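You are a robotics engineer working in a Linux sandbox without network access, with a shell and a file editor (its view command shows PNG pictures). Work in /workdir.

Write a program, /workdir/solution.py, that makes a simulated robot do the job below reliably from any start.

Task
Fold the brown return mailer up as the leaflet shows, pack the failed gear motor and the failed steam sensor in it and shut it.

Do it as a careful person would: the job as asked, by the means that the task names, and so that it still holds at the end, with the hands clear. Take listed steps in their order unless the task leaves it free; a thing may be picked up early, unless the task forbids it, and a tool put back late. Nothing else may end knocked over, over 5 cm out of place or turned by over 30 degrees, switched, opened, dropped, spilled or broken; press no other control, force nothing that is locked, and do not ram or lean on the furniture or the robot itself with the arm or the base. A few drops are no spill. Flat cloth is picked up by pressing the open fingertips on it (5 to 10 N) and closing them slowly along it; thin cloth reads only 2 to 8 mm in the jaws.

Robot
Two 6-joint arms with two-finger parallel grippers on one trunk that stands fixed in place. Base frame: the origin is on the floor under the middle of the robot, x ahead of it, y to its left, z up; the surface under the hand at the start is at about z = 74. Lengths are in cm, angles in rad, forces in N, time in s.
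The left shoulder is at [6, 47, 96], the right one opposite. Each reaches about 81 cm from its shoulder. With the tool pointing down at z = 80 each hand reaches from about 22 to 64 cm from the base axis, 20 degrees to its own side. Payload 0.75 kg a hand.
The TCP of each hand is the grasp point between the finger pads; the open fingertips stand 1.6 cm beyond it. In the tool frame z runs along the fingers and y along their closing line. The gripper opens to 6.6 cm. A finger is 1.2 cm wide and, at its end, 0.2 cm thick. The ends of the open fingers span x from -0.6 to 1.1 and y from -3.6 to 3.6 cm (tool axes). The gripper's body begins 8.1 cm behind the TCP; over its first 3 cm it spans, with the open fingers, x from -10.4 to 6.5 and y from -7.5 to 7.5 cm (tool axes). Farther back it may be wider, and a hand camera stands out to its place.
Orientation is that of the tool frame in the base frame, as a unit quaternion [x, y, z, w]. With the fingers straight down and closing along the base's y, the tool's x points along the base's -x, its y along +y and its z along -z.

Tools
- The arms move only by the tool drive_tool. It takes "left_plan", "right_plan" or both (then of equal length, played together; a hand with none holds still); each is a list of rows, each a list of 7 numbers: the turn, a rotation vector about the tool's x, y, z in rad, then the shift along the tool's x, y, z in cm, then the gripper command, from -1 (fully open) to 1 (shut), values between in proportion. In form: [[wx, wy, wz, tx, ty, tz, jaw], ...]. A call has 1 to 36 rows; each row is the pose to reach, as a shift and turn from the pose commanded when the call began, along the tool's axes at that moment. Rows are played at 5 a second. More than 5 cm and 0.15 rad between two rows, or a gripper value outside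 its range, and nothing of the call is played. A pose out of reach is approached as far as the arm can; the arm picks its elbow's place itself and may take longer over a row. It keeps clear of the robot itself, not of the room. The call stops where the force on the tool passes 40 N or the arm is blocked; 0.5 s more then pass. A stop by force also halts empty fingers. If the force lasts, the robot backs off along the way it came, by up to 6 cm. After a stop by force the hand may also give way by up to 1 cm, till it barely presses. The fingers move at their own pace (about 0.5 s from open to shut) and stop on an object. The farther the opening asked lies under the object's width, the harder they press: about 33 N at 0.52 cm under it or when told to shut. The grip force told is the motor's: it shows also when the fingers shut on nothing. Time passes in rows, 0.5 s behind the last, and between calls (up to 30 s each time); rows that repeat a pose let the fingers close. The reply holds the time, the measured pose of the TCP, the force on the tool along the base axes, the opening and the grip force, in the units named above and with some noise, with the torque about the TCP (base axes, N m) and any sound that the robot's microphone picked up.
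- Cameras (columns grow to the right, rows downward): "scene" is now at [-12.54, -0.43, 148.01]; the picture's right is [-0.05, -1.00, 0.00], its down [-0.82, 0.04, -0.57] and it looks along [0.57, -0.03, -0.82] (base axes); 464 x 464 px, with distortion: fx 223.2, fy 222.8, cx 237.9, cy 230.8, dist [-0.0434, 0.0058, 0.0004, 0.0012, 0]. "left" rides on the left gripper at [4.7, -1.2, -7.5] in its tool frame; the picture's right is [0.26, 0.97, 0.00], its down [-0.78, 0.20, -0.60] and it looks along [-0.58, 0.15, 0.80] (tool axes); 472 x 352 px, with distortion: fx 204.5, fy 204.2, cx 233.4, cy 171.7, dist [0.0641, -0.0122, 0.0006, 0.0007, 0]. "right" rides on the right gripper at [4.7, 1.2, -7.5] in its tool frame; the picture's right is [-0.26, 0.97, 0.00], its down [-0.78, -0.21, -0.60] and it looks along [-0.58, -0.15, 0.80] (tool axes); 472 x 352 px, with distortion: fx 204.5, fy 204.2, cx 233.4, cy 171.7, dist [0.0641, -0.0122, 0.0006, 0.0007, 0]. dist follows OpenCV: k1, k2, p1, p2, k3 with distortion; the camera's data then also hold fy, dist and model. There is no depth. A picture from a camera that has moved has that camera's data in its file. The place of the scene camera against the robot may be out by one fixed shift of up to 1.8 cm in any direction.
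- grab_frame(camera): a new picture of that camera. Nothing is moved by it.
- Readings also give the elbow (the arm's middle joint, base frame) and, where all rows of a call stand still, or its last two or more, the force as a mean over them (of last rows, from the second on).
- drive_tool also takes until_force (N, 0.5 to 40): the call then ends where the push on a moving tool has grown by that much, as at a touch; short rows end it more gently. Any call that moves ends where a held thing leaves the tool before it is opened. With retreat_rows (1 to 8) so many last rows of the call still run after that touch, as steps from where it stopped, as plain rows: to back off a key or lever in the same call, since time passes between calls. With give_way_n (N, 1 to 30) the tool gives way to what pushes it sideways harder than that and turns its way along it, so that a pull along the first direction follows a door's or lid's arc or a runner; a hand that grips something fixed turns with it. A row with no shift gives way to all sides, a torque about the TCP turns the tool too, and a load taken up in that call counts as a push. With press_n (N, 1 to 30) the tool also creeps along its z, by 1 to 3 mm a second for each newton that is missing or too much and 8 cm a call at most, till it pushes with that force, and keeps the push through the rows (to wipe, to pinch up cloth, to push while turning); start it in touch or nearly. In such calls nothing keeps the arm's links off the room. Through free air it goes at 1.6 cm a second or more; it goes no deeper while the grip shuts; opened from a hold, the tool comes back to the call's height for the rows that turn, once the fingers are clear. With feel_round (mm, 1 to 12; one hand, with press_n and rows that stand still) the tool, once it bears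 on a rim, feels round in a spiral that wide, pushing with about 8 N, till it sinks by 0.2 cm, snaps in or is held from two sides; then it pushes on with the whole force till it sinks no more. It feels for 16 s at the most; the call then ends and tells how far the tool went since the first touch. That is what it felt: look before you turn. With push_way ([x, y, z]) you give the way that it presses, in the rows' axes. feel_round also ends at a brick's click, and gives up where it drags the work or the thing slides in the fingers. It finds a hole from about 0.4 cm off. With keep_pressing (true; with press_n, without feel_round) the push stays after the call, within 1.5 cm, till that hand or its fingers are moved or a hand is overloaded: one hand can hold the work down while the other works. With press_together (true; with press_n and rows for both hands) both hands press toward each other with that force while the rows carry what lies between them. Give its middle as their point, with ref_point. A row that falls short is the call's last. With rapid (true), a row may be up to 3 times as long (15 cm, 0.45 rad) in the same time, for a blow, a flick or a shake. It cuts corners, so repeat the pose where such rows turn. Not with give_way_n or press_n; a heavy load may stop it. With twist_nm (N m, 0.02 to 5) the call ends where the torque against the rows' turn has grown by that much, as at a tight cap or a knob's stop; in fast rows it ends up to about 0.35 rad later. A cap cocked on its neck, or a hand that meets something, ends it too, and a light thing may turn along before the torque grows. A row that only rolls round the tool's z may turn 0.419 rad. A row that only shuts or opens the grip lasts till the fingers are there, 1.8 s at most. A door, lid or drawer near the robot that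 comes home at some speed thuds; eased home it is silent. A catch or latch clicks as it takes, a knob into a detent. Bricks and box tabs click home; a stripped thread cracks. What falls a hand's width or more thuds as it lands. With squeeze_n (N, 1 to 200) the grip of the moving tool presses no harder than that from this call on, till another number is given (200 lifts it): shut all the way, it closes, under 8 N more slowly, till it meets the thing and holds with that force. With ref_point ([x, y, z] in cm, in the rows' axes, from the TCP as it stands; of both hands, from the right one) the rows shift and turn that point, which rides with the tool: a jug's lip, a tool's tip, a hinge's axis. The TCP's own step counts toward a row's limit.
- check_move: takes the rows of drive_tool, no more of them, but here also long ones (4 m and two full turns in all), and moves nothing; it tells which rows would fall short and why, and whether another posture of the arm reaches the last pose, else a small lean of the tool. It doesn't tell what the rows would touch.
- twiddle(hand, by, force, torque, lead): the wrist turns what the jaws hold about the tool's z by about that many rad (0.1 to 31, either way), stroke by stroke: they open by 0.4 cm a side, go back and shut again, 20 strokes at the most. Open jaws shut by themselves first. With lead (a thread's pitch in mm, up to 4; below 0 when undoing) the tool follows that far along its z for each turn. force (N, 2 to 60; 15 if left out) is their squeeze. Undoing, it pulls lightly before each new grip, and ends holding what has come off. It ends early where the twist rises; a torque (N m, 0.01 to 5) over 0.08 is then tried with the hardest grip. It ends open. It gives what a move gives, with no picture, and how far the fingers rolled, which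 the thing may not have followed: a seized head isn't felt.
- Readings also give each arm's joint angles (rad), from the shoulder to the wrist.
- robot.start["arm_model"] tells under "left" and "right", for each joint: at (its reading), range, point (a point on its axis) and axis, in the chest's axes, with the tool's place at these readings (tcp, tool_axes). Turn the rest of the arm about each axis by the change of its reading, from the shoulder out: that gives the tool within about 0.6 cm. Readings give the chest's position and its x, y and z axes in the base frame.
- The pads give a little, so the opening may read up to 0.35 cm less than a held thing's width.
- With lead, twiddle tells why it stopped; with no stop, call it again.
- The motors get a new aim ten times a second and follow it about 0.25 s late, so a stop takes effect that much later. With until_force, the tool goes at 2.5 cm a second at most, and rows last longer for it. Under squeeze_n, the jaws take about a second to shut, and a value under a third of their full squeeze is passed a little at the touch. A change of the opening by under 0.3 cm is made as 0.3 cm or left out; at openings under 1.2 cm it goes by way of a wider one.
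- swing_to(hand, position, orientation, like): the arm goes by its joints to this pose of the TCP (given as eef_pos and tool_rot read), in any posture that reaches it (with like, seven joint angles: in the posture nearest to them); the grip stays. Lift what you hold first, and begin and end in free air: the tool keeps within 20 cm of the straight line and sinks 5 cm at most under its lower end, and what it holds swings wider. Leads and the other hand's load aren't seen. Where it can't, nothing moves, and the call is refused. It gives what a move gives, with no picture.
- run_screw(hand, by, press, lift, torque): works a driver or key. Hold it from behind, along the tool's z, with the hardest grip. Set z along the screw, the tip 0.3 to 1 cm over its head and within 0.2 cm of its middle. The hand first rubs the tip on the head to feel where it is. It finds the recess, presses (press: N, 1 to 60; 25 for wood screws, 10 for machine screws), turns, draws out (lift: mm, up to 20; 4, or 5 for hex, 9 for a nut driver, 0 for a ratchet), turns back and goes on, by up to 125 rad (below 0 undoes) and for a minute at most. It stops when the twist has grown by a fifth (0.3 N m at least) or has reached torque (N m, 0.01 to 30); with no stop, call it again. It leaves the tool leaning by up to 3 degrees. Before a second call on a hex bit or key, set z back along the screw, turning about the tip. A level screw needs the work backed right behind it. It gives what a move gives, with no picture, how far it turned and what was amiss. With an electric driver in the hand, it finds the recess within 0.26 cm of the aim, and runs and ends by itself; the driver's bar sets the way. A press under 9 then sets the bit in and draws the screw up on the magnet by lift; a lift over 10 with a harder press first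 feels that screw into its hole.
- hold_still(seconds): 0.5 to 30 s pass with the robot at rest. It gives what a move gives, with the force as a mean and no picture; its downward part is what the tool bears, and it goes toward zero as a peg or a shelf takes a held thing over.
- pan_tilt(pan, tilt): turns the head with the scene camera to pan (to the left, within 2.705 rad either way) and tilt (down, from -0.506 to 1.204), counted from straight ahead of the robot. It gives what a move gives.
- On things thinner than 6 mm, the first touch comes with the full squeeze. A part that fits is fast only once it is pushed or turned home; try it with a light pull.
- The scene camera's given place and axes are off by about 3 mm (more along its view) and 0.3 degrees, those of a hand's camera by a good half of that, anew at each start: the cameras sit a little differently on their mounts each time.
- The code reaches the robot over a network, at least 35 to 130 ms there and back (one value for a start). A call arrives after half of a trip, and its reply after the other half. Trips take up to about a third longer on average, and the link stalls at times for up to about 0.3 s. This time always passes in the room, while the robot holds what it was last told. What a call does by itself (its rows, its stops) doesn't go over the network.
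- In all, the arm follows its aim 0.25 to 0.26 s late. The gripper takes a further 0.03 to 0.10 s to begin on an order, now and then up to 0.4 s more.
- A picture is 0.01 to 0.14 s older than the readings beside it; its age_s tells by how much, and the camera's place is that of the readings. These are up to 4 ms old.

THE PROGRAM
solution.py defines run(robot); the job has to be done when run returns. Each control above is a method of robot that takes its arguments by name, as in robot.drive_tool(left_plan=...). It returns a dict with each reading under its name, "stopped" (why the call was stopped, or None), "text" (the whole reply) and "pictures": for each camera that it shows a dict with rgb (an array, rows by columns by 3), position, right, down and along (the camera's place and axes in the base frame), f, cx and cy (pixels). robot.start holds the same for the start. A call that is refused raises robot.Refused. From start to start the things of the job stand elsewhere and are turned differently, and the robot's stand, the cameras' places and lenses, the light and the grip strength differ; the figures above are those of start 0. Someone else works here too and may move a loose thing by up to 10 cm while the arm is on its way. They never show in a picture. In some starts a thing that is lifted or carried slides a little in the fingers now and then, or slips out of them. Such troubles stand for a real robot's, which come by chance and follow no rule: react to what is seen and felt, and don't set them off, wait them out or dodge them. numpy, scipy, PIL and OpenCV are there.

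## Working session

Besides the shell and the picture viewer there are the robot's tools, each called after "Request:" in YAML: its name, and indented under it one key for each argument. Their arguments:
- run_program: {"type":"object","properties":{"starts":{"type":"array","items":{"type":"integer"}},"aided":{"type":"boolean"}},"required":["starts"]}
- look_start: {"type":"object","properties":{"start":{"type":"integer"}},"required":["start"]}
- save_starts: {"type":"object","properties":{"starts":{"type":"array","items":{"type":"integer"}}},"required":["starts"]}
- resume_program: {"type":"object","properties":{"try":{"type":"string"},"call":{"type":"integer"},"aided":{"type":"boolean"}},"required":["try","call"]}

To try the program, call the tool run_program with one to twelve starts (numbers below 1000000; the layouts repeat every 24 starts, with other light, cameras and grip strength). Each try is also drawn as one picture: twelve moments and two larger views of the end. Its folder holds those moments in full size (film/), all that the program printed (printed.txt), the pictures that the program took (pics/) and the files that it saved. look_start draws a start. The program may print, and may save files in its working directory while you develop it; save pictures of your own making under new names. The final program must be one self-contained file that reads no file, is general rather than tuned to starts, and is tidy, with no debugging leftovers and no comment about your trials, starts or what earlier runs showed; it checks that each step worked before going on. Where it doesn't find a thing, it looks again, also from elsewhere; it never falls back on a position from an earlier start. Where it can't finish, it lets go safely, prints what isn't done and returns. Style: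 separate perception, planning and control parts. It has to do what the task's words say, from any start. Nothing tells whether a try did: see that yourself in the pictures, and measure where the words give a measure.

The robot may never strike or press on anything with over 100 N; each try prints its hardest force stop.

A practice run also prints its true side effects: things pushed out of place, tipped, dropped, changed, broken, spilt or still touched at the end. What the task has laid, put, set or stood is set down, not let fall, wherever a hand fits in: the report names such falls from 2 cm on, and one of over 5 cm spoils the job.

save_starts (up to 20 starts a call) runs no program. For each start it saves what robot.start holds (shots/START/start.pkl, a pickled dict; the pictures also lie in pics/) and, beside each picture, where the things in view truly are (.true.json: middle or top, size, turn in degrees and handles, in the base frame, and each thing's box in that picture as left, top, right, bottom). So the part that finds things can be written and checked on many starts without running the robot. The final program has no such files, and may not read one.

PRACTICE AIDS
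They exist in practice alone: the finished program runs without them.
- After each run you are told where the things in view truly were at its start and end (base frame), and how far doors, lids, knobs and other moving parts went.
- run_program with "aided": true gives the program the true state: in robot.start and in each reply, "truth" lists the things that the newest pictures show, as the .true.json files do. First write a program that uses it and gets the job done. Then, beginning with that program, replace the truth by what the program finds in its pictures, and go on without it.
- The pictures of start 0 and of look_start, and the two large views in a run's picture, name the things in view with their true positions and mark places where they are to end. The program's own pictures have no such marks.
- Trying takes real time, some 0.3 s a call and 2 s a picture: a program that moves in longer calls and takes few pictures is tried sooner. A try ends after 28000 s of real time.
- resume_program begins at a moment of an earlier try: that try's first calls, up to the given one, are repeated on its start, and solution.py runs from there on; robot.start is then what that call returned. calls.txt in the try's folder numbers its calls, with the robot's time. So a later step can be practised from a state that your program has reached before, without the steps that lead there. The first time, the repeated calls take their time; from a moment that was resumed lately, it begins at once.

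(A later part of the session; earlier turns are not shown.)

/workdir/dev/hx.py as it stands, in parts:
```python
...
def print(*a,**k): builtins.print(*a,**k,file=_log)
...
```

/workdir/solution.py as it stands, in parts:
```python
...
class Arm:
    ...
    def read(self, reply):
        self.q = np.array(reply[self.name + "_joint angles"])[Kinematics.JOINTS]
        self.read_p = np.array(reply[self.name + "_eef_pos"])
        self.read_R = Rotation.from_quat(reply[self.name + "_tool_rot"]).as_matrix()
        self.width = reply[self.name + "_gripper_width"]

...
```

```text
truly, at the end (base frame, cm): brown return mailer left wall top middle [36.2, 8.3, 80.0], turned to 81.9 degrees (shut 90.0, open 0.0); brown return mailer right wall top middle [35.5, -7.7, 80.0], turned to 80.5 degrees (shut 90.0, open 0.0); brown return mailer left outer wall middle [36.2, 8.6, 77.1], turned to 89.6 degrees (shut 90.0, open 0.0); brown return mailer right outer wall middle [35.5, -8.1, 77.1], turned to 89.6 degrees (shut 90.0, open 0.0); brown return mailer left inner wall middle [36.2, 7.9, 77.2], turned to 97.3 degrees (shut 90.0, open 0.0); brown return mailer right inner wall middle [35.5, -7.4, 77.2], turned to 98.7 degrees (shut 90.0, open 0.0); brown return mailer left lid wing middle [36.3, 7.2, 77.6], turned to 96.6 degrees (shut 90.0, open 0.0); brown return mailer right lid wing middle [35.7, -6.4, 77.7], turned to 103.3 degrees (shut 90.0, open 0.0); brown return mailer lid middle [35.9, 0.3, 79.7], turned to 91.3 degrees (shut 90.0, open 0.0); brown return mailer front wall middle [30.9, 0.5, 77.0], turned to 89.1 degrees (shut 90.0, open 0.0); brown return mailer back wall middle [40.7, 0.1, 77.1], turned to 91.3 degrees (shut 90.0, open 0.0)
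truly, parts that move: brown return mailer left back ear turns from 90 (shut) to 0 (open) degrees: 0 at the start, -23.6 to 172 on the way, 89.4 at the end; brown return mailer left wall top turns from 90 (shut) to 0 (open) degrees: -0 at the start, -0 to 99.6 on the way, 81.9 at the end; brown return mailer left inner wall turns from 90 (shut) to 0 (open) degrees: -0 at the start, -0 to 109.4 on the way, 97.3 at the end; brown return mailer left outer wall turns from 90 (shut) to 0 (open) degrees: -0 at the start, -0 to 90.4 on the way, 89.6 at the end; brown return mailer left lid wing turns from 90 (shut) to 0 (open) degrees: 0 at the start, 0 to 172 on the way, 96.6 at the end; brown return mailer left front ear turns from 90 (shut) to 0 (open) degrees: -0 at the start, -16.8 to 172 on the way, 89.4 at the end; brown return mailer back wall turns from 90 (shut) to 0 (open) degrees: -0 at the start, -0 to 140.6 on the way, 91.3 at the end; brown return mailer lid turns from 90 (shut) to 0 (open) degrees: -0 at the start, -10.2 to 91.5 on the way, 91.3 at the end
Could not pack the gear motor: stopped in row 7 (left hand): the held thing left the tool; the commanded pose is now the measured one.
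The mailer is packed and shut.

start 116: the program ran to its end; ended at 569 s after 434 calls; force stops 0; side effects: none; picture: runs/105_start116/film.png
truly, at the start (base frame, cm): brown return mailer middle [34.2, -13.4, 74.1], turned -75.0 degrees; failed gear motor middle [38.8, 24.7, 74.9], turned -35.0 degrees; brown return mailer inside top [34.6, -13.3, 74.3], turned -75.0 degrees; failed steam sensor middle [57.9, -24.9, 74.9], turned -13.0 degrees; brown return mailer right inner wall middle [38.8, -30.4, 74.1], turned to -0.0 degrees (shut 90.0, open 0.0); brown return mailer right wall top middle [38.0, -27.4, 74.1], turned to -0.0 degrees (shut 90.0, open 0.0); brown return mailer right outer wall middle [37.2, -24.3, 74.1], turned to -0.0 degrees (shut 90.0, open 0.0); brown return mailer right back ear middle [44.3, -21.2, 74.1], turned to 0.0 degrees (shut 90.0, open 0.0); brown return mailer right front ear middle [29.5, -25.2, 74.1], turned to -0.0 degrees (shut 90.0, open 0.0); brown return mailer right lid wing middle [51.6, -18.4, 74.1], turned to 0.0 degrees (shut 90.0, open 0.0); brown return mailer back wall middle [41.8, -11.4, 74.1], turned to -0.0 degrees (shut 90.0, open 0.0); brown return mailer left inner wall middle [29.6, 3.6, 74.1], turned to -0.0 degrees (shut 90.0, open 0.0); brown return mailer left wall top middle [30.5, 0.6, 74.1], turned to -0.0 degrees (shut 90.0, open 0.0); brown return mailer front wall middle [26.7, -15.4, 74.1], turned to 0.0 degrees (shut 90.0, open 0.0); brown return mailer left outer wall middle [31.3, -2.6, 74.1], turned to -0.0 degrees (shut 90.0, open 0.0); brown return mailer lid middle [49.1, -9.4, 74.1], turned to -0.0 degrees (shut 90.0, open 0.0)
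truly, at the end (base frame, cm): brown return mailer right wall top middle [36.2, -7.5, 80.0], turned to 80.6 degrees (shut 90.0, open 0.0); brown return mailer left wall top middle [37.6, 8.5, 80.0], turned to 81.0 degrees (shut 90.0, open 0.0); brown return mailer right outer wall middle [36.1, -7.8, 77.1], turned to 89.6 degrees (shut 90.0, open 0.0); brown return mailer left outer wall middle [37.6, 8.8, 77.1], turned to 89.6 degrees (shut 90.0, open 0.0); brown return mailer right inner wall middle [36.2, -7.1, 77.2], turned to 98.6 degrees (shut 90.0, open 0.0); brown return mailer right lid wing middle [36.4, -6.2, 77.7], turned to 103.3 degrees (shut 90.0, open 0.0); brown return mailer left inner wall middle [37.5, 8.1, 77.2], turned to 98.2 degrees (shut 90.0, open 0.0); brown return mailer left lid wing middle [37.6, 7.4, 77.6], turned to 96.6 degrees (shut 90.0, open 0.0); brown return mailer lid middle [36.9, 0.5, 79.7], turned to 91.5 degrees (shut 90.0, open 0.0); brown return mailer front wall middle [31.9, 0.9, 77.0], turned to 89.1 degrees (shut 90.0, open 0.0); brown return mailer back wall middle [41.7, 0.1, 77.1], turned to 91.3 degrees (shut 90.0, open 0.0); leaflet middle [77.1, -11.8, 87.3], turned -78.0 degrees
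truly, parts that move: brown return mailer right inner wall turns from 90 (shut) to 0 (open) degrees: -0 at the start, -0 to 102.9 on the way, 98.6 at the end; brown return mailer right wall top turns from 90 (shut) to 0 (open) degrees: -0 at the start, -0.1 to 90.4 on the way, 80.6 at the end; brown return mailer right outer wall turns from 90 (shut) to 0 (open) degrees: -0 at the start, -0 to 90.8 on the way, 89.6 at the end; brown return mailer right back ear turns from 90 (shut) to 0 (open) degrees: 0 at the start, -9.9 to 172 on the way, 89.4 at the end; brown return mailer right front ear turns from 90 (shut) to 0 (open) degrees: -0 at the start, -20.6 to 172 on the way, 89.4 at the end; brown return mailer right lid wing turns from 90 (shut) to 0 (open) degrees: 0 at the start, 0 to 172 on the way, 103.3 at the end; brown return mailer back wall turns from 90 (shut) to 0 (open) degrees: -0 at the start, -0 to 140.7 on the way, 91.3 at the end; brown return mailer left inner wall turns from 90 (shut) to 0 (open) degrees: -0 at the start, -0 to 101.4 on the way, 98.2 at the end
Could not move the steam sensor out of the way: the steam sensor is no longer where it was.
The mailer is packed and shut.

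start 117: the program ran to its end; ended at 575 s after 417 calls; force stops 0; side effects: none; picture: runs/105_start117/film.png
truly, at the start (base frame, cm): brown return mailer middle [36.6, -8.6, 74.1], turned -86.0 degrees; failed gear motor middle [44.3, 33.8, 74.9], turned 89.0 degrees; brown return mailer inside top [37.0, -8.5, 74.3], turned -86.0 degrees; failed steam sensor middle [56.4, -33.5, 74.9], turned -172.0 degrees; brown return mailer left inner wall middle [35.3, 9.0, 74.1], turned to -0.0 degrees (shut 90.0, open 0.0); brown return mailer left wall top middle [35.5, 5.9, 74.1], turned to -0.0 degrees (shut 90.0, open 0.0); brown return mailer left outer wall middle [35.7, 2.7, 74.1], turned to -0.0 degrees (shut 90.0, open 0.0); brown return mailer left front ear middle [28.2, 1.0, 74.1], turned to -0.0 degrees (shut 90.0, open 0.0); brown return mailer left back ear middle [43.5, 2.1, 74.1], turned to 0.0 degrees (shut 90.0, open 0.0); brown return mailer left lid wing middle [51.3, 1.9, 74.1], turned to 0.0 degrees (shut 90.0, open 0.0); brown return mailer front wall middle [28.8, -9.1, 74.1], turned to 0.0 degrees (shut 90.0, open 0.0); brown return mailer back wall middle [44.4, -8.0, 74.1], turned to -0.0 degrees (shut 90.0, open 0.0); brown return mailer right front ear middle [29.7, -19.2, 74.1], turned to -0.0 degrees (shut 90.0, open 0.0); brown return mailer right outer wall middle [37.4, -19.8, 74.1], turned to -0.0 degrees (shut 90.0, open 0.0); brown return mailer lid middle [52.0, -7.4, 74.1], turned to -0.0 degrees (shut 90.0, open 0.0); brown return mailer right wall top middle [37.7, -23.0, 74.1], turned to -0.0 degrees (shut 90.0, open 0.0)
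truly, at the end (base frame, cm): brown return mailer right wall top middle [37.1, -7.9, 80.0], turned to 81.5 degrees (shut 90.0, open 0.0); brown return mailer left wall top middle [38.0, 8.1, 80.0], turned to 82.3 degrees (shut 90.0, open 0.0); brown return mailer right outer wall middle [37.0, -8.3, 77.1], turned to 89.6 degrees (shut 90.0, open 0.0); brown return mailer left outer wall middle [38.0, 8.4, 77.1], turned to 89.6 degrees (shut 90.0, open 0.0); brown return mailer right inner wall middle [37.1, -7.6, 77.2], turned to 97.7 degrees (shut 90.0, open 0.0); brown return mailer left inner wall middle [38.0, 7.7, 77.2], turned to 96.9 degrees (shut 90.0, open 0.0); brown return mailer left lid wing middle [38.1, 7.0, 77.6], turned to 96.6 degrees (shut 90.0, open 0.0); brown return mailer right lid wing middle [37.3, -6.6, 77.7], turned to 103.3 degrees (shut 90.0, open 0.0); brown return mailer lid middle [37.6, 0.1, 79.7], turned to 91.5 degrees (shut 90.0, open 0.0); brown return mailer front wall middle [32.6, 0.4, 77.0], turned to 89.1 degrees (shut 90.0, open 0.0); brown return mailer back wall middle [42.4, -0.2, 77.1], turned to 91.3 degrees (shut 90.0, open 0.0); leaflet middle [71.8, 3.6, 87.3], turned -86.0 degrees
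truly, parts that move: brown return mailer left inner wall turns from 90 (shut) to 0 (open) degrees: -0 at the start, -0 to 106.9 on the way, 96.9 at the end; brown return mailer left wall top turns from 90 (shut) to 0 (open) degrees: -0 at the start, -0 to 99.6 on the way, 82.3 at the end; brown return mailer left outer wall turns from 90 (shut) to 0 (open) degrees: -0 at the start, -0 to 90.4 on the way, 89.6 at the end; brown return mailer left front ear turns from 90 (shut) to 0 (open) degrees: -0 at the start, -17.1 to 172 on the way, 89.4 at the end; brown return mailer left back ear turns from 90 (shut) to 0 (open) degrees: 0 at the start, -8.4 to 172 on the way, 89.4 at the end; brown return mailer left lid wing turns from 90 (shut) to 0 (open) degrees: 0 at the start, 0 to 172 on the way, 96.6 at the end; brown return mailer front wall turns from 90 (shut) to 0 (open) degrees: 0 at the start, 0 to 144.2 on the way, 89.1 at the end; brown return mailer back wall turns from 90 (shut) to 0 (open) degrees: -0 at the start, -0 to 140.1 on the way, 91.3 at the end
The mailer is packed and shut.

start 118: the program ran to its end; ended at 594 s after 437 calls; force stops 0; side effects: none; picture: runs/105_start118/film.png
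truly, at the start (base frame, cm): brown return mailer middle [38.2, -2.6, 74.1], turned -120.0 degrees; failed gear motor middle [40.6, 31.2, 74.9], turned -72.0 degrees; brown return mailer inside top [38.5, -2.8, 74.3], turned -120.0 degrees; failed steam sensor middle [44.1, -28.6, 74.9], turned 93.0 degrees; brown return mailer left front ear middle [36.7, 10.0, 74.1], turned to -0.0 degrees (shut 90.0, open 0.0); brown return mailer left inner wall middle [47.2, 12.6, 74.1], turned to -0.0 degrees (shut 90.0, open 0.0); brown return mailer left wall top middle [45.6, 9.9, 74.1], turned to -0.0 degrees (shut 90.0, open 0.0); brown return mailer left outer wall middle [43.9, 7.1, 74.1], turned to -0.0 degrees (shut 90.0, open 0.0); brown return mailer front wall middle [31.5, 1.4, 74.1], turned to 0.0 degrees (shut 90.0, open 0.0); brown return mailer left back ear middle [49.9, 2.3, 74.1], turned to 0.0 degrees (shut 90.0, open 0.0); brown return mailer right front ear middle [26.5, -7.4, 74.1], turned to -0.0 degrees (shut 90.0, open 0.0); brown return mailer right outer wall middle [32.5, -12.3, 74.1], turned to -0.0 degrees (shut 90.0, open 0.0); brown return mailer right wall top middle [30.9, -15.1, 74.1], turned to -0.0 degrees (shut 90.0, open 0.0); brown return mailer right inner wall middle [29.3, -17.8, 74.1], turned to -0.0 degrees (shut 90.0, open 0.0); brown return mailer back wall middle [44.9, -6.5, 74.1], turned to -0.0 degrees (shut 90.0, open 0.0); brown return mailer right back ear middle [39.7, -15.2, 74.1], turned to 0.0 degrees (shut 90.0, open 0.0)
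truly, at the end (base frame, cm): brown return mailer right wall top middle [35.6, -7.0, 80.0], turned to 80.1 degrees (shut 90.0, open 0.0); brown return mailer left wall top middle [36.4, 9.0, 80.0], turned to 80.8 degrees (shut 90.0, open 0.0); brown return mailer right outer wall middle [35.6, -7.4, 77.1], turned to 89.6 degrees (shut 90.0, open 0.0); brown return mailer left outer wall middle [36.4, 9.3, 77.1], turned to 89.6 degrees (shut 90.0, open 0.0); brown return mailer right inner wall middle [35.6, -6.6, 77.2], turned to 99.1 degrees (shut 90.0, open 0.0); brown return mailer left inner wall middle [36.4, 8.6, 77.2], turned to 98.4 degrees (shut 90.0, open 0.0); brown return mailer left lid wing middle [36.5, 7.9, 77.6], turned to 96.5 degrees (shut 90.0, open 0.0); brown return mailer right lid wing middle [35.8, -5.7, 77.7], turned to 103.3 degrees (shut 90.0, open 0.0); brown return mailer lid middle [36.0, 1.0, 79.7], turned to 91.5 degrees (shut 90.0, open 0.0); brown return mailer front wall middle [31.1, 1.2, 77.0], turned to 89.1 degrees (shut 90.0, open 0.0); brown return mailer back wall middle [40.8, 0.7, 77.1], turned to 91.3 degrees (shut 90.0, open 0.0); leaflet middle [75.2, 1.1, 87.3], turned -92.0 degrees
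truly, parts that move: brown return mailer left front ear turns from 90 (shut) to 0 (open) degrees: -0 at the start, -17.9 to 172 on the way, 89.4 at the end; brown return mailer left inner wall turns from 90 (shut) to 0 (open) degrees: -0 at the start, -0 to 106.1 on the way, 98.4 at the end; brown return mailer left wall top turns from 90 (shut) to 0 (open) degrees: -0 at the start, -0 to 99.3 on the way, 80.8 at the end; brown return mailer left outer wall turns from 90 (shut) to 0 (open) degrees: -0 at the start, -0 to 90.4 on the way, 89.6 at the end; brown return mailer front wall turns from 90 (shut) to 0 (open) degrees: 0 at the start, 0 to 144.5 on the way, 89.1 at the end; brown return mailer left back ear turns from 90 (shut) to 0 (open) degrees: 0 at the start, -10.2 to 172 on the way, 89.4 at the end; brown return mailer right front ear turns from 90 (shut) to 0 (open) degrees: -0 at the start, -17.9 to 172 on the way, 89.4 at the end; brown return mailer right outer wall turns from 90 (shut) to 0 (open) degrees: -0 at the start, -0 to 90.5 on the way, 89.6 at the end
Could not pack the steam sensor: the steam sensor is no longer where it was.
The mailer is packed and shut.

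start 119: the program ran to its end; ended at 585 s after 427 calls; force stops 0; side effects: none; picture: runs/105_start119/film.png
truly, at the start (base frame, cm): brown return mailer middle [35.1, -1.9, 74.1], turned -82.0 degrees; failed gear motor middle [39.5, 29.3, 74.9], turned -104.0 degrees; brown return mailer inside top [35.5, -1.9, 74.3], turned -82.0 degrees; failed steam sensor middle [30.6, -28.9, 74.9], turned -89.0 degrees; brown return mailer right outer wall middle [36.7, -13.0, 74.1], turned to -0.0 degrees (shut 90.0, open 0.0); brown return mailer right wall top middle [37.2, -16.2, 74.1], turned to -0.0 degrees (shut 90.0, open 0.0); brown return mailer right inner wall middle [37.6, -19.4, 74.1], turned to -0.0 degrees (shut 90.0, open 0.0); brown return mailer right back ear middle [44.1, -10.8, 74.1], turned to 0.0 degrees (shut 90.0, open 0.0); brown return mailer right front ear middle [29.0, -13.0, 74.1], turned to -0.0 degrees (shut 90.0, open 0.0); brown return mailer right lid wing middle [51.7, -8.9, 74.1], turned to 0.0 degrees (shut 90.0, open 0.0); brown return mailer back wall middle [42.8, -0.8, 74.1], turned to -0.0 degrees (shut 90.0, open 0.0); brown return mailer front wall middle [27.4, -3.0, 74.1], turned to 0.0 degrees (shut 90.0, open 0.0); brown return mailer left inner wall middle [32.6, 15.5, 74.1], turned to -0.0 degrees (shut 90.0, open 0.0); brown return mailer left wall top middle [33.0, 12.4, 74.1], turned to -0.0 degrees (shut 90.0, open 0.0); brown return mailer left outer wall middle [33.5, 9.2, 74.1], turned to -0.0 degrees (shut 90.0, open 0.0); brown return mailer lid middle [50.4, 0.3, 74.1], turned to -0.0 degrees (shut 90.0, open 0.0)
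truly, at the end (base frame, cm): brown return mailer right wall top middle [35.8, -6.9, 80.0], turned to 82.0 degrees (shut 90.0, open 0.0); brown return mailer left wall top middle [36.6, 9.2, 80.0], turned to 81.4 degrees (shut 90.0, open 0.0); brown return mailer right outer wall middle [35.7, -7.2, 77.1], turned to 89.6 degrees (shut 90.0, open 0.0); brown return mailer left outer wall middle [36.6, 9.5, 77.1], turned to 89.6 degrees (shut 90.0, open 0.0); brown return mailer right inner wall middle [35.8, -6.5, 77.2], turned to 97.2 degrees (shut 90.0, open 0.0); brown return mailer left inner wall middle [36.5, 8.8, 77.2], turned to 97.8 degrees (shut 90.0, open 0.0); brown return mailer left lid wing middle [36.6, 8.1, 77.6], turned to 96.7 degrees (shut 90.0, open 0.0); brown return mailer right lid wing middle [35.9, -5.6, 77.7], turned to 103.3 degrees (shut 90.0, open 0.0); brown return mailer lid middle [36.2, 1.1, 79.7], turned to 91.5 degrees (shut 90.0, open 0.0); brown return mailer front wall middle [31.2, 1.4, 77.0], turned to 89.1 degrees (shut 90.0, open 0.0); brown return mailer back wall middle [41.0, 0.9, 77.1], turned to 91.3 degrees (shut 90.0, open 0.0); leaflet middle [75.8, 9.6, 87.3], turned -87.0 degrees
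truly, parts that move: brown return mailer right outer wall turns from 90 (shut) to 0 (open) degrees: -0 at the start, -0 to 90.5 on the way, 89.6 at the end; brown return mailer right wall top turns from 90 (shut) to 0 (open) degrees: -0 at the start, -0 to 91.8 on the way, 82 at the end; brown return mailer right inner wall turns from 90 (shut) to 0 (open) degrees: -0 at the start, -0 to 103.2 on the way, 97.2 at the end; brown return mailer right back ear turns from 90 (shut) to 0 (open) degrees: 0 at the start, -9.1 to 172 on the way, 89.4 at the end; brown return mailer right front ear turns from 90 (shut) to 0 (open) degrees: -0 at the start, -17.9 to 172 on the way, 89.4 at the end; brown return mailer right lid wing turns from 90 (shut) to 0 (open) degrees: 0 at the start, 0 to 172 on the way, 103.3 at the end; brown return mailer back wall turns from 90 (shut) to 0 (open) degrees: -0 at the start, -0 to 140.2 on the way, 91.3 at the end; brown return mailer front wall turns from 90 (shut) to 0 (open) degrees: 0 at the start, 0 to 144.5 on the way, 89.1 at the end
Could not pack the steam sensor: the steam sensor is no longer where it was.
The mailer is packed and shut.

start 120: the program ran to its end; ended at 583 s after 422 calls; force stops 0; side effects: none; picture: runs/105_start120/film.png
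truly, at the start (base frame, cm): brown return mailer middle [35.2, 4.8, 74.1], turned -108.0 degrees; failed gear motor middle [50.8, 24.3, 74.9], turned -47.0 degrees; brown return mailer inside top [35.6, 4.7, 74.3], turned -108.0 degrees; failed steam sensor middle [43.7, -23.4, 74.9], turned -54.0 degrees; brown return mailer right wall top middle [30.8, -9.0, 74.1], turned to -0.0 degrees (shut 90.0, open 0.0); brown return mailer right outer wall middle [31.8, -5.9, 74.1], turned to -0.0 degrees (shut 90.0, open 0.0); brown return mailer right inner wall middle [29.8, -12.0, 74.1], turned to -0.0 degrees (shut 90.0, open 0.0); brown return mailer right back ear middle [39.4, -7.2, 74.1], turned to 0.0 degrees (shut 90.0, open 0.0); brown return mailer right front ear middle [24.8, -2.5, 74.1], turned to -0.0 degrees (shut 90.0, open 0.0); brown return mailer right lid wing middle [47.1, -8.8, 74.1], turned to 0.0 degrees (shut 90.0, open 0.0); brown return mailer back wall middle [42.7, 2.4, 74.1], turned to -0.0 degrees (shut 90.0, open 0.0); brown return mailer front wall middle [27.8, 7.2, 74.1], turned to 0.0 degrees (shut 90.0, open 0.0); brown return mailer left front ear middle [31.0, 16.8, 74.1], turned to -0.0 degrees (shut 90.0, open 0.0); brown return mailer lid middle [49.9, 0.1, 74.1], turned to -0.0 degrees (shut 90.0, open 0.0); brown return mailer left outer wall middle [38.6, 15.5, 74.1], turned to -0.0 degrees (shut 90.0, open 0.0); brown return mailer left wall top middle [39.6, 18.6, 74.1], turned to -0.0 degrees (shut 90.0, open 0.0)
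truly, at the end (base frame, cm): brown return mailer left wall top middle [37.6, 9.0, 80.0], turned to 80.6 degrees (shut 90.0, open 0.0); brown return mailer right wall top middle [35.4, -6.9, 80.0], turned to 78.0 degrees (shut 90.0, open 0.0); brown return mailer left outer wall middle [37.6, 9.3, 77.1], turned to 89.6 degrees (shut 90.0, open 0.0); brown return mailer right outer wall middle [35.4, -7.2, 77.1], turned to 89.6 degrees (shut 90.0, open 0.0); brown return mailer left inner wall middle [37.6, 8.6, 77.2], turned to 98.6 degrees (shut 90.0, open 0.0); brown return mailer left lid wing middle [37.6, 8.0, 77.6], turned to 93.8 degrees (shut 90.0, open 0.0); brown return mailer right inner wall middle [35.5, -6.5, 77.3], turned to 101.1 degrees (shut 90.0, open 0.0); brown return mailer lid middle [36.5, 1.0, 79.7], turned to 91.5 degrees (shut 90.0, open 0.0); brown return mailer back wall middle [41.3, 0.4, 77.1], turned to 91.3 degrees (shut 90.0, open 0.0); brown return mailer front wall middle [31.6, 1.7, 77.0], turned to 89.1 degrees (shut 90.0, open 0.0); leaflet middle [70.6, 7.4, 87.3], turned -92.0 degrees
truly, parts that move: brown return mailer right wall top turns from 90 (shut) to 0 (open) degrees: -0 at the start, -0 to 88.8 on the way, 78 at the end; brown return mailer right outer wall turns from 90 (shut) to 0 (open) degrees: -0 at the start, -0 to 91.7 on the way, 89.6 at the end; brown return mailer right inner wall turns from 90 (shut) to 0 (open) degrees: -0 at the start, -0 to 104 on the way, 101.1 at the end; brown return mailer right back ear turns from 90 (shut) to 0 (open) degrees: 0 at the start, -24.4 to 172 on the way, 89.4 at the end; brown return mailer right front ear turns from 90 (shut) to 0 (open) degrees: -0 at the start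, -17.2 to 172 on the way, 89.4 at the end; brown return mailer right lid wing turns from 90 (shut) to 0 (open) degrees: 0 at the start, 0 to 172 on the way, 103.3 at the end; brown return mailer back wall turns from 90 (shut) to 0 (open) degrees: -0 at the start, -0 to 140.8 on the way, 91.3 at the end; brown return mailer front wall turns from 90 (shut) to 0 (open) degrees: 0 at the start, 0 to 144.2 on the way, 89.1 at the end
The mailer is packed and shut.

start 121: the program ran to its end; ended at 543 s after 413 calls; force stops 0; side effects: none; picture: runs/105_start121/film.png
truly, at the start (base frame, cm): brown return mailer middle [35.2, -6.2, 74.1], turned -109.0 degrees; failed gear motor middle [36.1, 24.7, 74.9], turned -3.0 degrees; brown return mailer inside top [35.6, -6.4, 74.3], turned -109.0 degrees; failed steam sensor middle [37.8, -33.8, 74.9], turned 15.0 degrees; brown return mailer left front ear middle [31.3, 5.8, 74.1], turned to -0.0 degrees (shut 90.0, open 0.0); brown return mailer left outer wall middle [38.9, 4.4, 74.1], turned to -0.0 degrees (shut 90.0, open 0.0); brown return mailer left wall top middle [39.9, 7.5, 74.1], turned to -0.0 degrees (shut 90.0, open 0.0); brown return mailer left inner wall middle [40.9, 10.4, 74.1], turned to -0.0 degrees (shut 90.0, open 0.0); brown return mailer front wall middle [27.9, -3.7, 74.1], turned to 0.0 degrees (shut 90.0, open 0.0); brown return mailer left back ear middle [45.7, 0.8, 74.1], turned to 0.0 degrees (shut 90.0, open 0.0); brown return mailer back wall middle [42.6, -8.8, 74.1], turned to -0.0 degrees (shut 90.0, open 0.0); brown return mailer right back ear middle [39.1, -18.3, 74.1], turned to 0.0 degrees (shut 90.0, open 0.0); brown return mailer right wall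 top middle [30.5, -19.9, 74.1], turned to -0.0 degrees (shut 90.0, open 0.0); brown return mailer right inner wall middle [29.5, -22.9, 74.1], turned to -0.0 degrees (shut 90.0, open 0.0); brown return mailer right outer wall middle [31.5, -16.9, 74.1], turned to -0.0 degrees (shut 90.0, open 0.0); brown return mailer right lid wing middle [46.8, -20.1, 74.1], turned to 0.0 degrees (shut 90.0, open 0.0)
truly, at the end (base frame, cm): brown return mailer right wall top middle [35.7, -7.1, 80.0], turned to 79.5 degrees (shut 90.0, open 0.0); brown return mailer left wall top middle [36.2, 8.9, 80.0], turned to 82.4 degrees (shut 90.0, open 0.0); brown return mailer right outer wall middle [35.7, -7.5, 77.1], turned to 89.6 degrees (shut 90.0, open 0.0); brown return mailer left outer wall middle [36.2, 9.2, 77.1], turned to 89.6 degrees (shut 90.0, open 0.0); brown return mailer right inner wall middle [35.7, -6.8, 77.3], turned to 99.6 degrees (shut 90.0, open 0.0); brown return mailer left inner wall middle [36.2, 8.5, 77.2], turned to 96.8 degrees (shut 90.0, open 0.0); brown return mailer left lid wing middle [36.3, 7.8, 77.6], turned to 96.7 degrees (shut 90.0, open 0.0); brown return mailer lid middle [36.0, 0.9, 79.7], turned to 91.5 degrees (shut 90.0, open 0.0); brown return mailer back wall middle [40.8, 0.7, 77.1], turned to 91.3 degrees (shut 90.0, open 0.0); brown return mailer front wall middle [31.0, 1.0, 77.0], turned to 89.1 degrees (shut 90.0, open 0.0); leaflet middle [71.2, 2.0, 87.3], turned -87.0 degrees
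truly, parts that move: brown return mailer left front ear turns from 90 (shut) to 0 (open) degrees: -0 at the start, -18.3 to 172 on the way, 89.4 at the end; brown return mailer left outer wall turns from 90 (shut) to 0 (open) degrees: -0 at the start, -0 to 90.4 on the way, 89.6 at the end; brown return mailer left wall top turns from 90 (shut) to 0 (open) degrees: -0 at the start, -0.2 to 99.5 on the way, 82.4 at the end; brown return mailer left inner wall turns from 90 (shut) to 0 (open) degrees: -0 at the start, -0.1 to 106.2 on the way, 96.8 at the end; brown return mailer front wall turns from 90 (shut) to 0 (open) degrees: 0 at the start, 0 to 144.7 on the way, 89.1 at the end; brown return mailer left back ear turns from 90 (shut) to 0 (open) degrees: 0 at the start, -1.4 to 172 on the way, 89.4 at the end; brown return mailer back wall turns from 90 (shut) to 0 (open) degrees: -0 at the start, -0 to 140.6 on the way, 91.3 at the end; brown return mailer right back ear turns from 90 (shut) to 0 (open) degrees: 0 at the start, -25.2 to 172 on the way, 89.4 at the end
The mailer is packed and shut.
```

```bash
cd /workdir && cmp solution.py tmp/solution_104.py && echo same && wc -l solution.py && python dev/endcheck.py 105 9; ls -la tmp/endcheck.png; cat dev/endcheck.py
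```

```text
same
1907 solution.py
-rw-r--r-- 1 agent agent 1420747 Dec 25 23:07 tmp/endcheck.png
import sys,glob,json,re,os
import numpy as np
from PIL import Image,ImageDraw
runs=sorted(glob.glob('/workdir/runs/%s_start*'%sys.argv[1]),key=lambda s:int(s.split('start')[-1]))
def crop(png,pt,half):
    j=json.load(open(png[:-4]+'.json'))
    d=np.array(pt)-np.array(j['position'])
    z=d@np.array(j['along']); u=j['cx']+j['f']*(d@np.array(j['right']))/z; v=j['cy']+j['f']*(d@np.array(j['down']))/z
    return Image.open(png).convert('RGB').crop((int(u-half),int(v-half),int(u+half),int(v+half))).resize((200,200),Image.LANCZOS)
W=6
im=Image.new('RGB',(200*W,600*((len(runs)+W-1)//W)))
for i,r in enumerate(runs):
    calls=[l for l in open(r+'/calls.txt')]
    scenes=sorted(glob.glob(r+'/pics/*_scene.png'),key=lambda s:int(os.path.basename(s).split('_')[0]))
    rights=sorted(glob.glob(r+'/pics/*_right.png'),key=lambda s:int(os.path.basename(s).split('_')[0]))
    x,y=200*(i%W),600*(i//W)
    im.paste(crop(scenes[-int(sys.argv[2])],(37,0,77),36),(x,y))
    im.paste(crop(scenes[-1],(37,0,77),36),(x,y+200))
    im.paste(crop(rights[-1],(37,0,77),130),(x,y+400))
    ImageDraw.Draw(im).text((x+3,y+3),os.path.basename(r),fill='yellow')
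im.save('/workdir/tmp/endcheck.png')
```

View /workdir/tmp/endcheck.png

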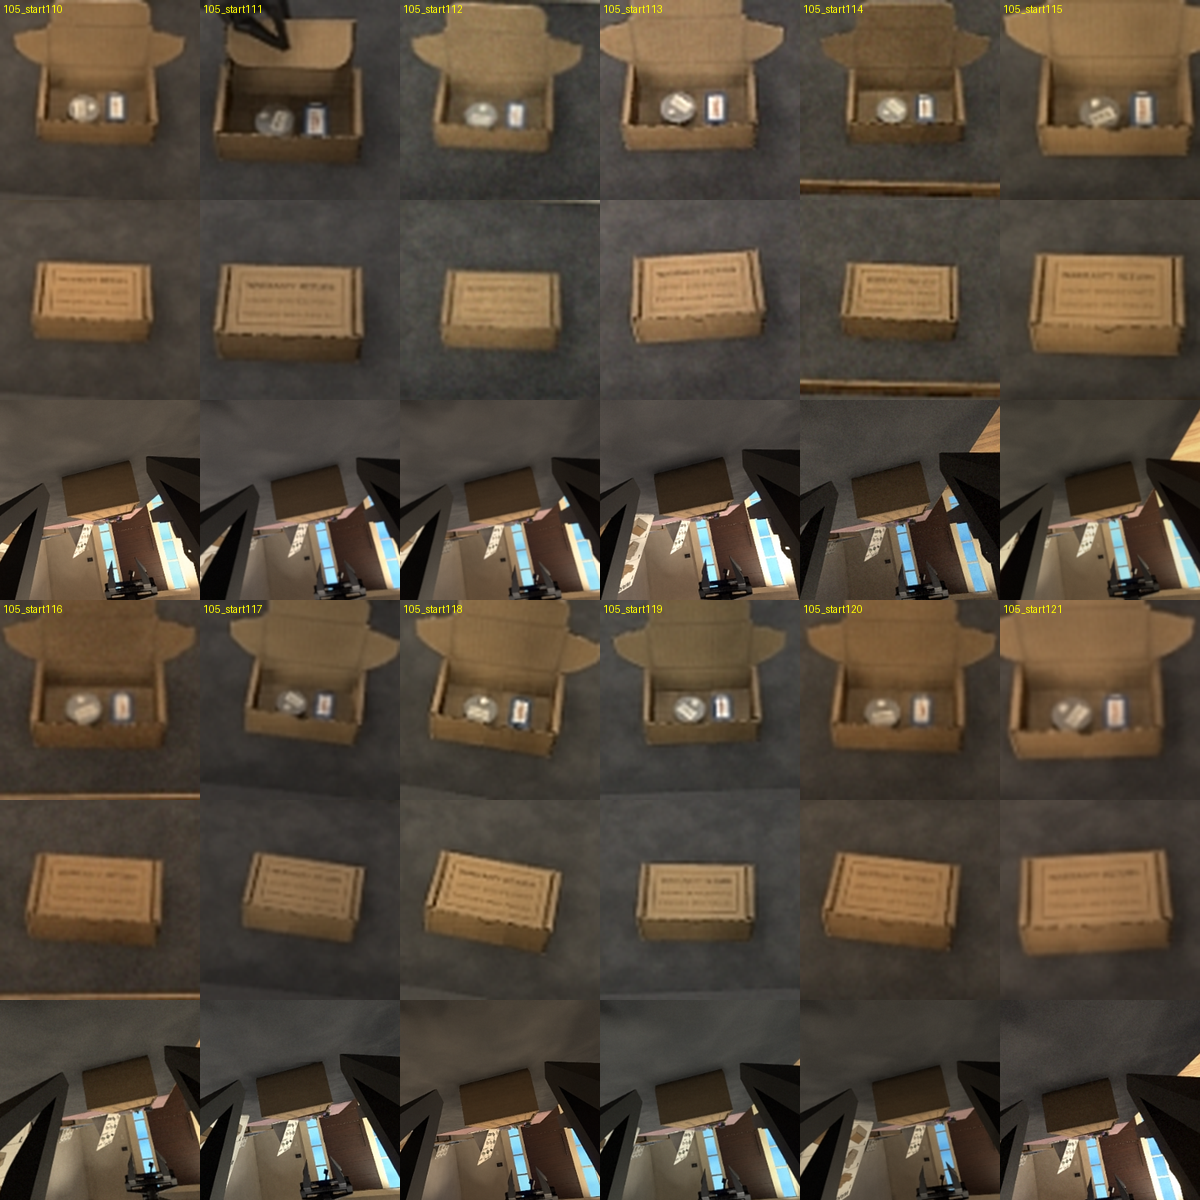

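```bash
cd /workdir && python -c "import ast;ast.parse(open('solution.py').read());print('parses')"; grep -nE "open\(|pickle|np\.load|imread|imwrite|\.save\(|truth|json" solution.py; echo ---; grep -niE "#.*(start [0-9]|trial|earlier run|debug)" solution.py; echo ---; grep -nE "^(import|from) " solution.py; echo ---; for r in runs/104_start* runs/105_start*; do echo "== $r"; cat $r/printed.txt | head -8; done; ls runs/105_start111
```

```text
parses
---
---
6:from contextlib import suppress
7:from dataclasses import dataclass, field, replace
8:from functools import partial
10:import cv2
11:import numpy as np
12:from scipy.spatial.transform import Rotation
---
== runs/104_start100
Could not pack the steam sensor: the steam sensor is no longer where it was.
The mailer is packed and shut.
== runs/104_start101
The mailer is packed and shut.
== runs/104_start102
Could not fold the front wall up: the front wall's edge did not come up.
The mailer is packed and shut.
== runs/104_start103
The mailer is packed and shut.
== runs/104_start104
The mailer is packed and shut.
== runs/104_start105
The mailer is packed and shut.
== runs/104_start106
The mailer is packed and shut.
== runs/104_start107
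The mailer is packed and shut.
== runs/104_start108
The mailer is packed and shut.
== runs/104_start109
Could not fold the front wall up: stopped in row 4 (left hand): the force on the tool passed its limit at 40 N (the readings are from after the stop); the commanded pose is now the measured one.
The mailer is packed and shut.
== runs/104_start98
The mailer is packed and shut.
== runs/104_start99
Could not pack the steam sensor: the steam sensor is no longer where it was.
The mailer is packed and shut.
== runs/105_start110
The mailer is packed and shut.
== runs/105_start111
Could not pack the gear motor: the gear motor is not in the jaws.
Could not shut the lid: the lid does not stay shut.
The mailer is packed and shut.
== runs/105_start112
Could not fold the front wall up: the front wall's edge did not come up.
The mailer is packed and shut.
== runs/105_start113
Could not pack the steam sensor: the steam sensor is no longer where it was.
The mailer is packed and shut.
== runs/105_start114
Could not fold the front wall up: the front wall's edge did not come up.
Could not fold the front wall up: the front wall's edge did not come up.
Could not roll the right side wall in: the right side wall is not locked.
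The mailer is packed and shut.
== runs/105_start115
Could not pack the gear motor: stopped in row 7 (left hand): the held thing left the tool; the commanded pose is now the measured one.
The mailer is packed and shut.
== runs/105_start116
Could not move the steam sensor out of the way: the steam sensor is no longer where it was.
The mailer is packed and shut.
== runs/105_start117
The mailer is packed and shut.
== runs/105_start118
Could not pack the steam sensor: the steam sensor is no longer where it was.
The mailer is packed and shut.
== runs/105_start119
Could not pack the steam sensor: the steam sensor is no longer where it was.
The mailer is packed and shut.
== runs/105_start120
The mailer is packed and shut.
== runs/105_start121
The mailer is packed and shut.
calls.txt
film
film.png
pics
printed.txt
solution.py
```

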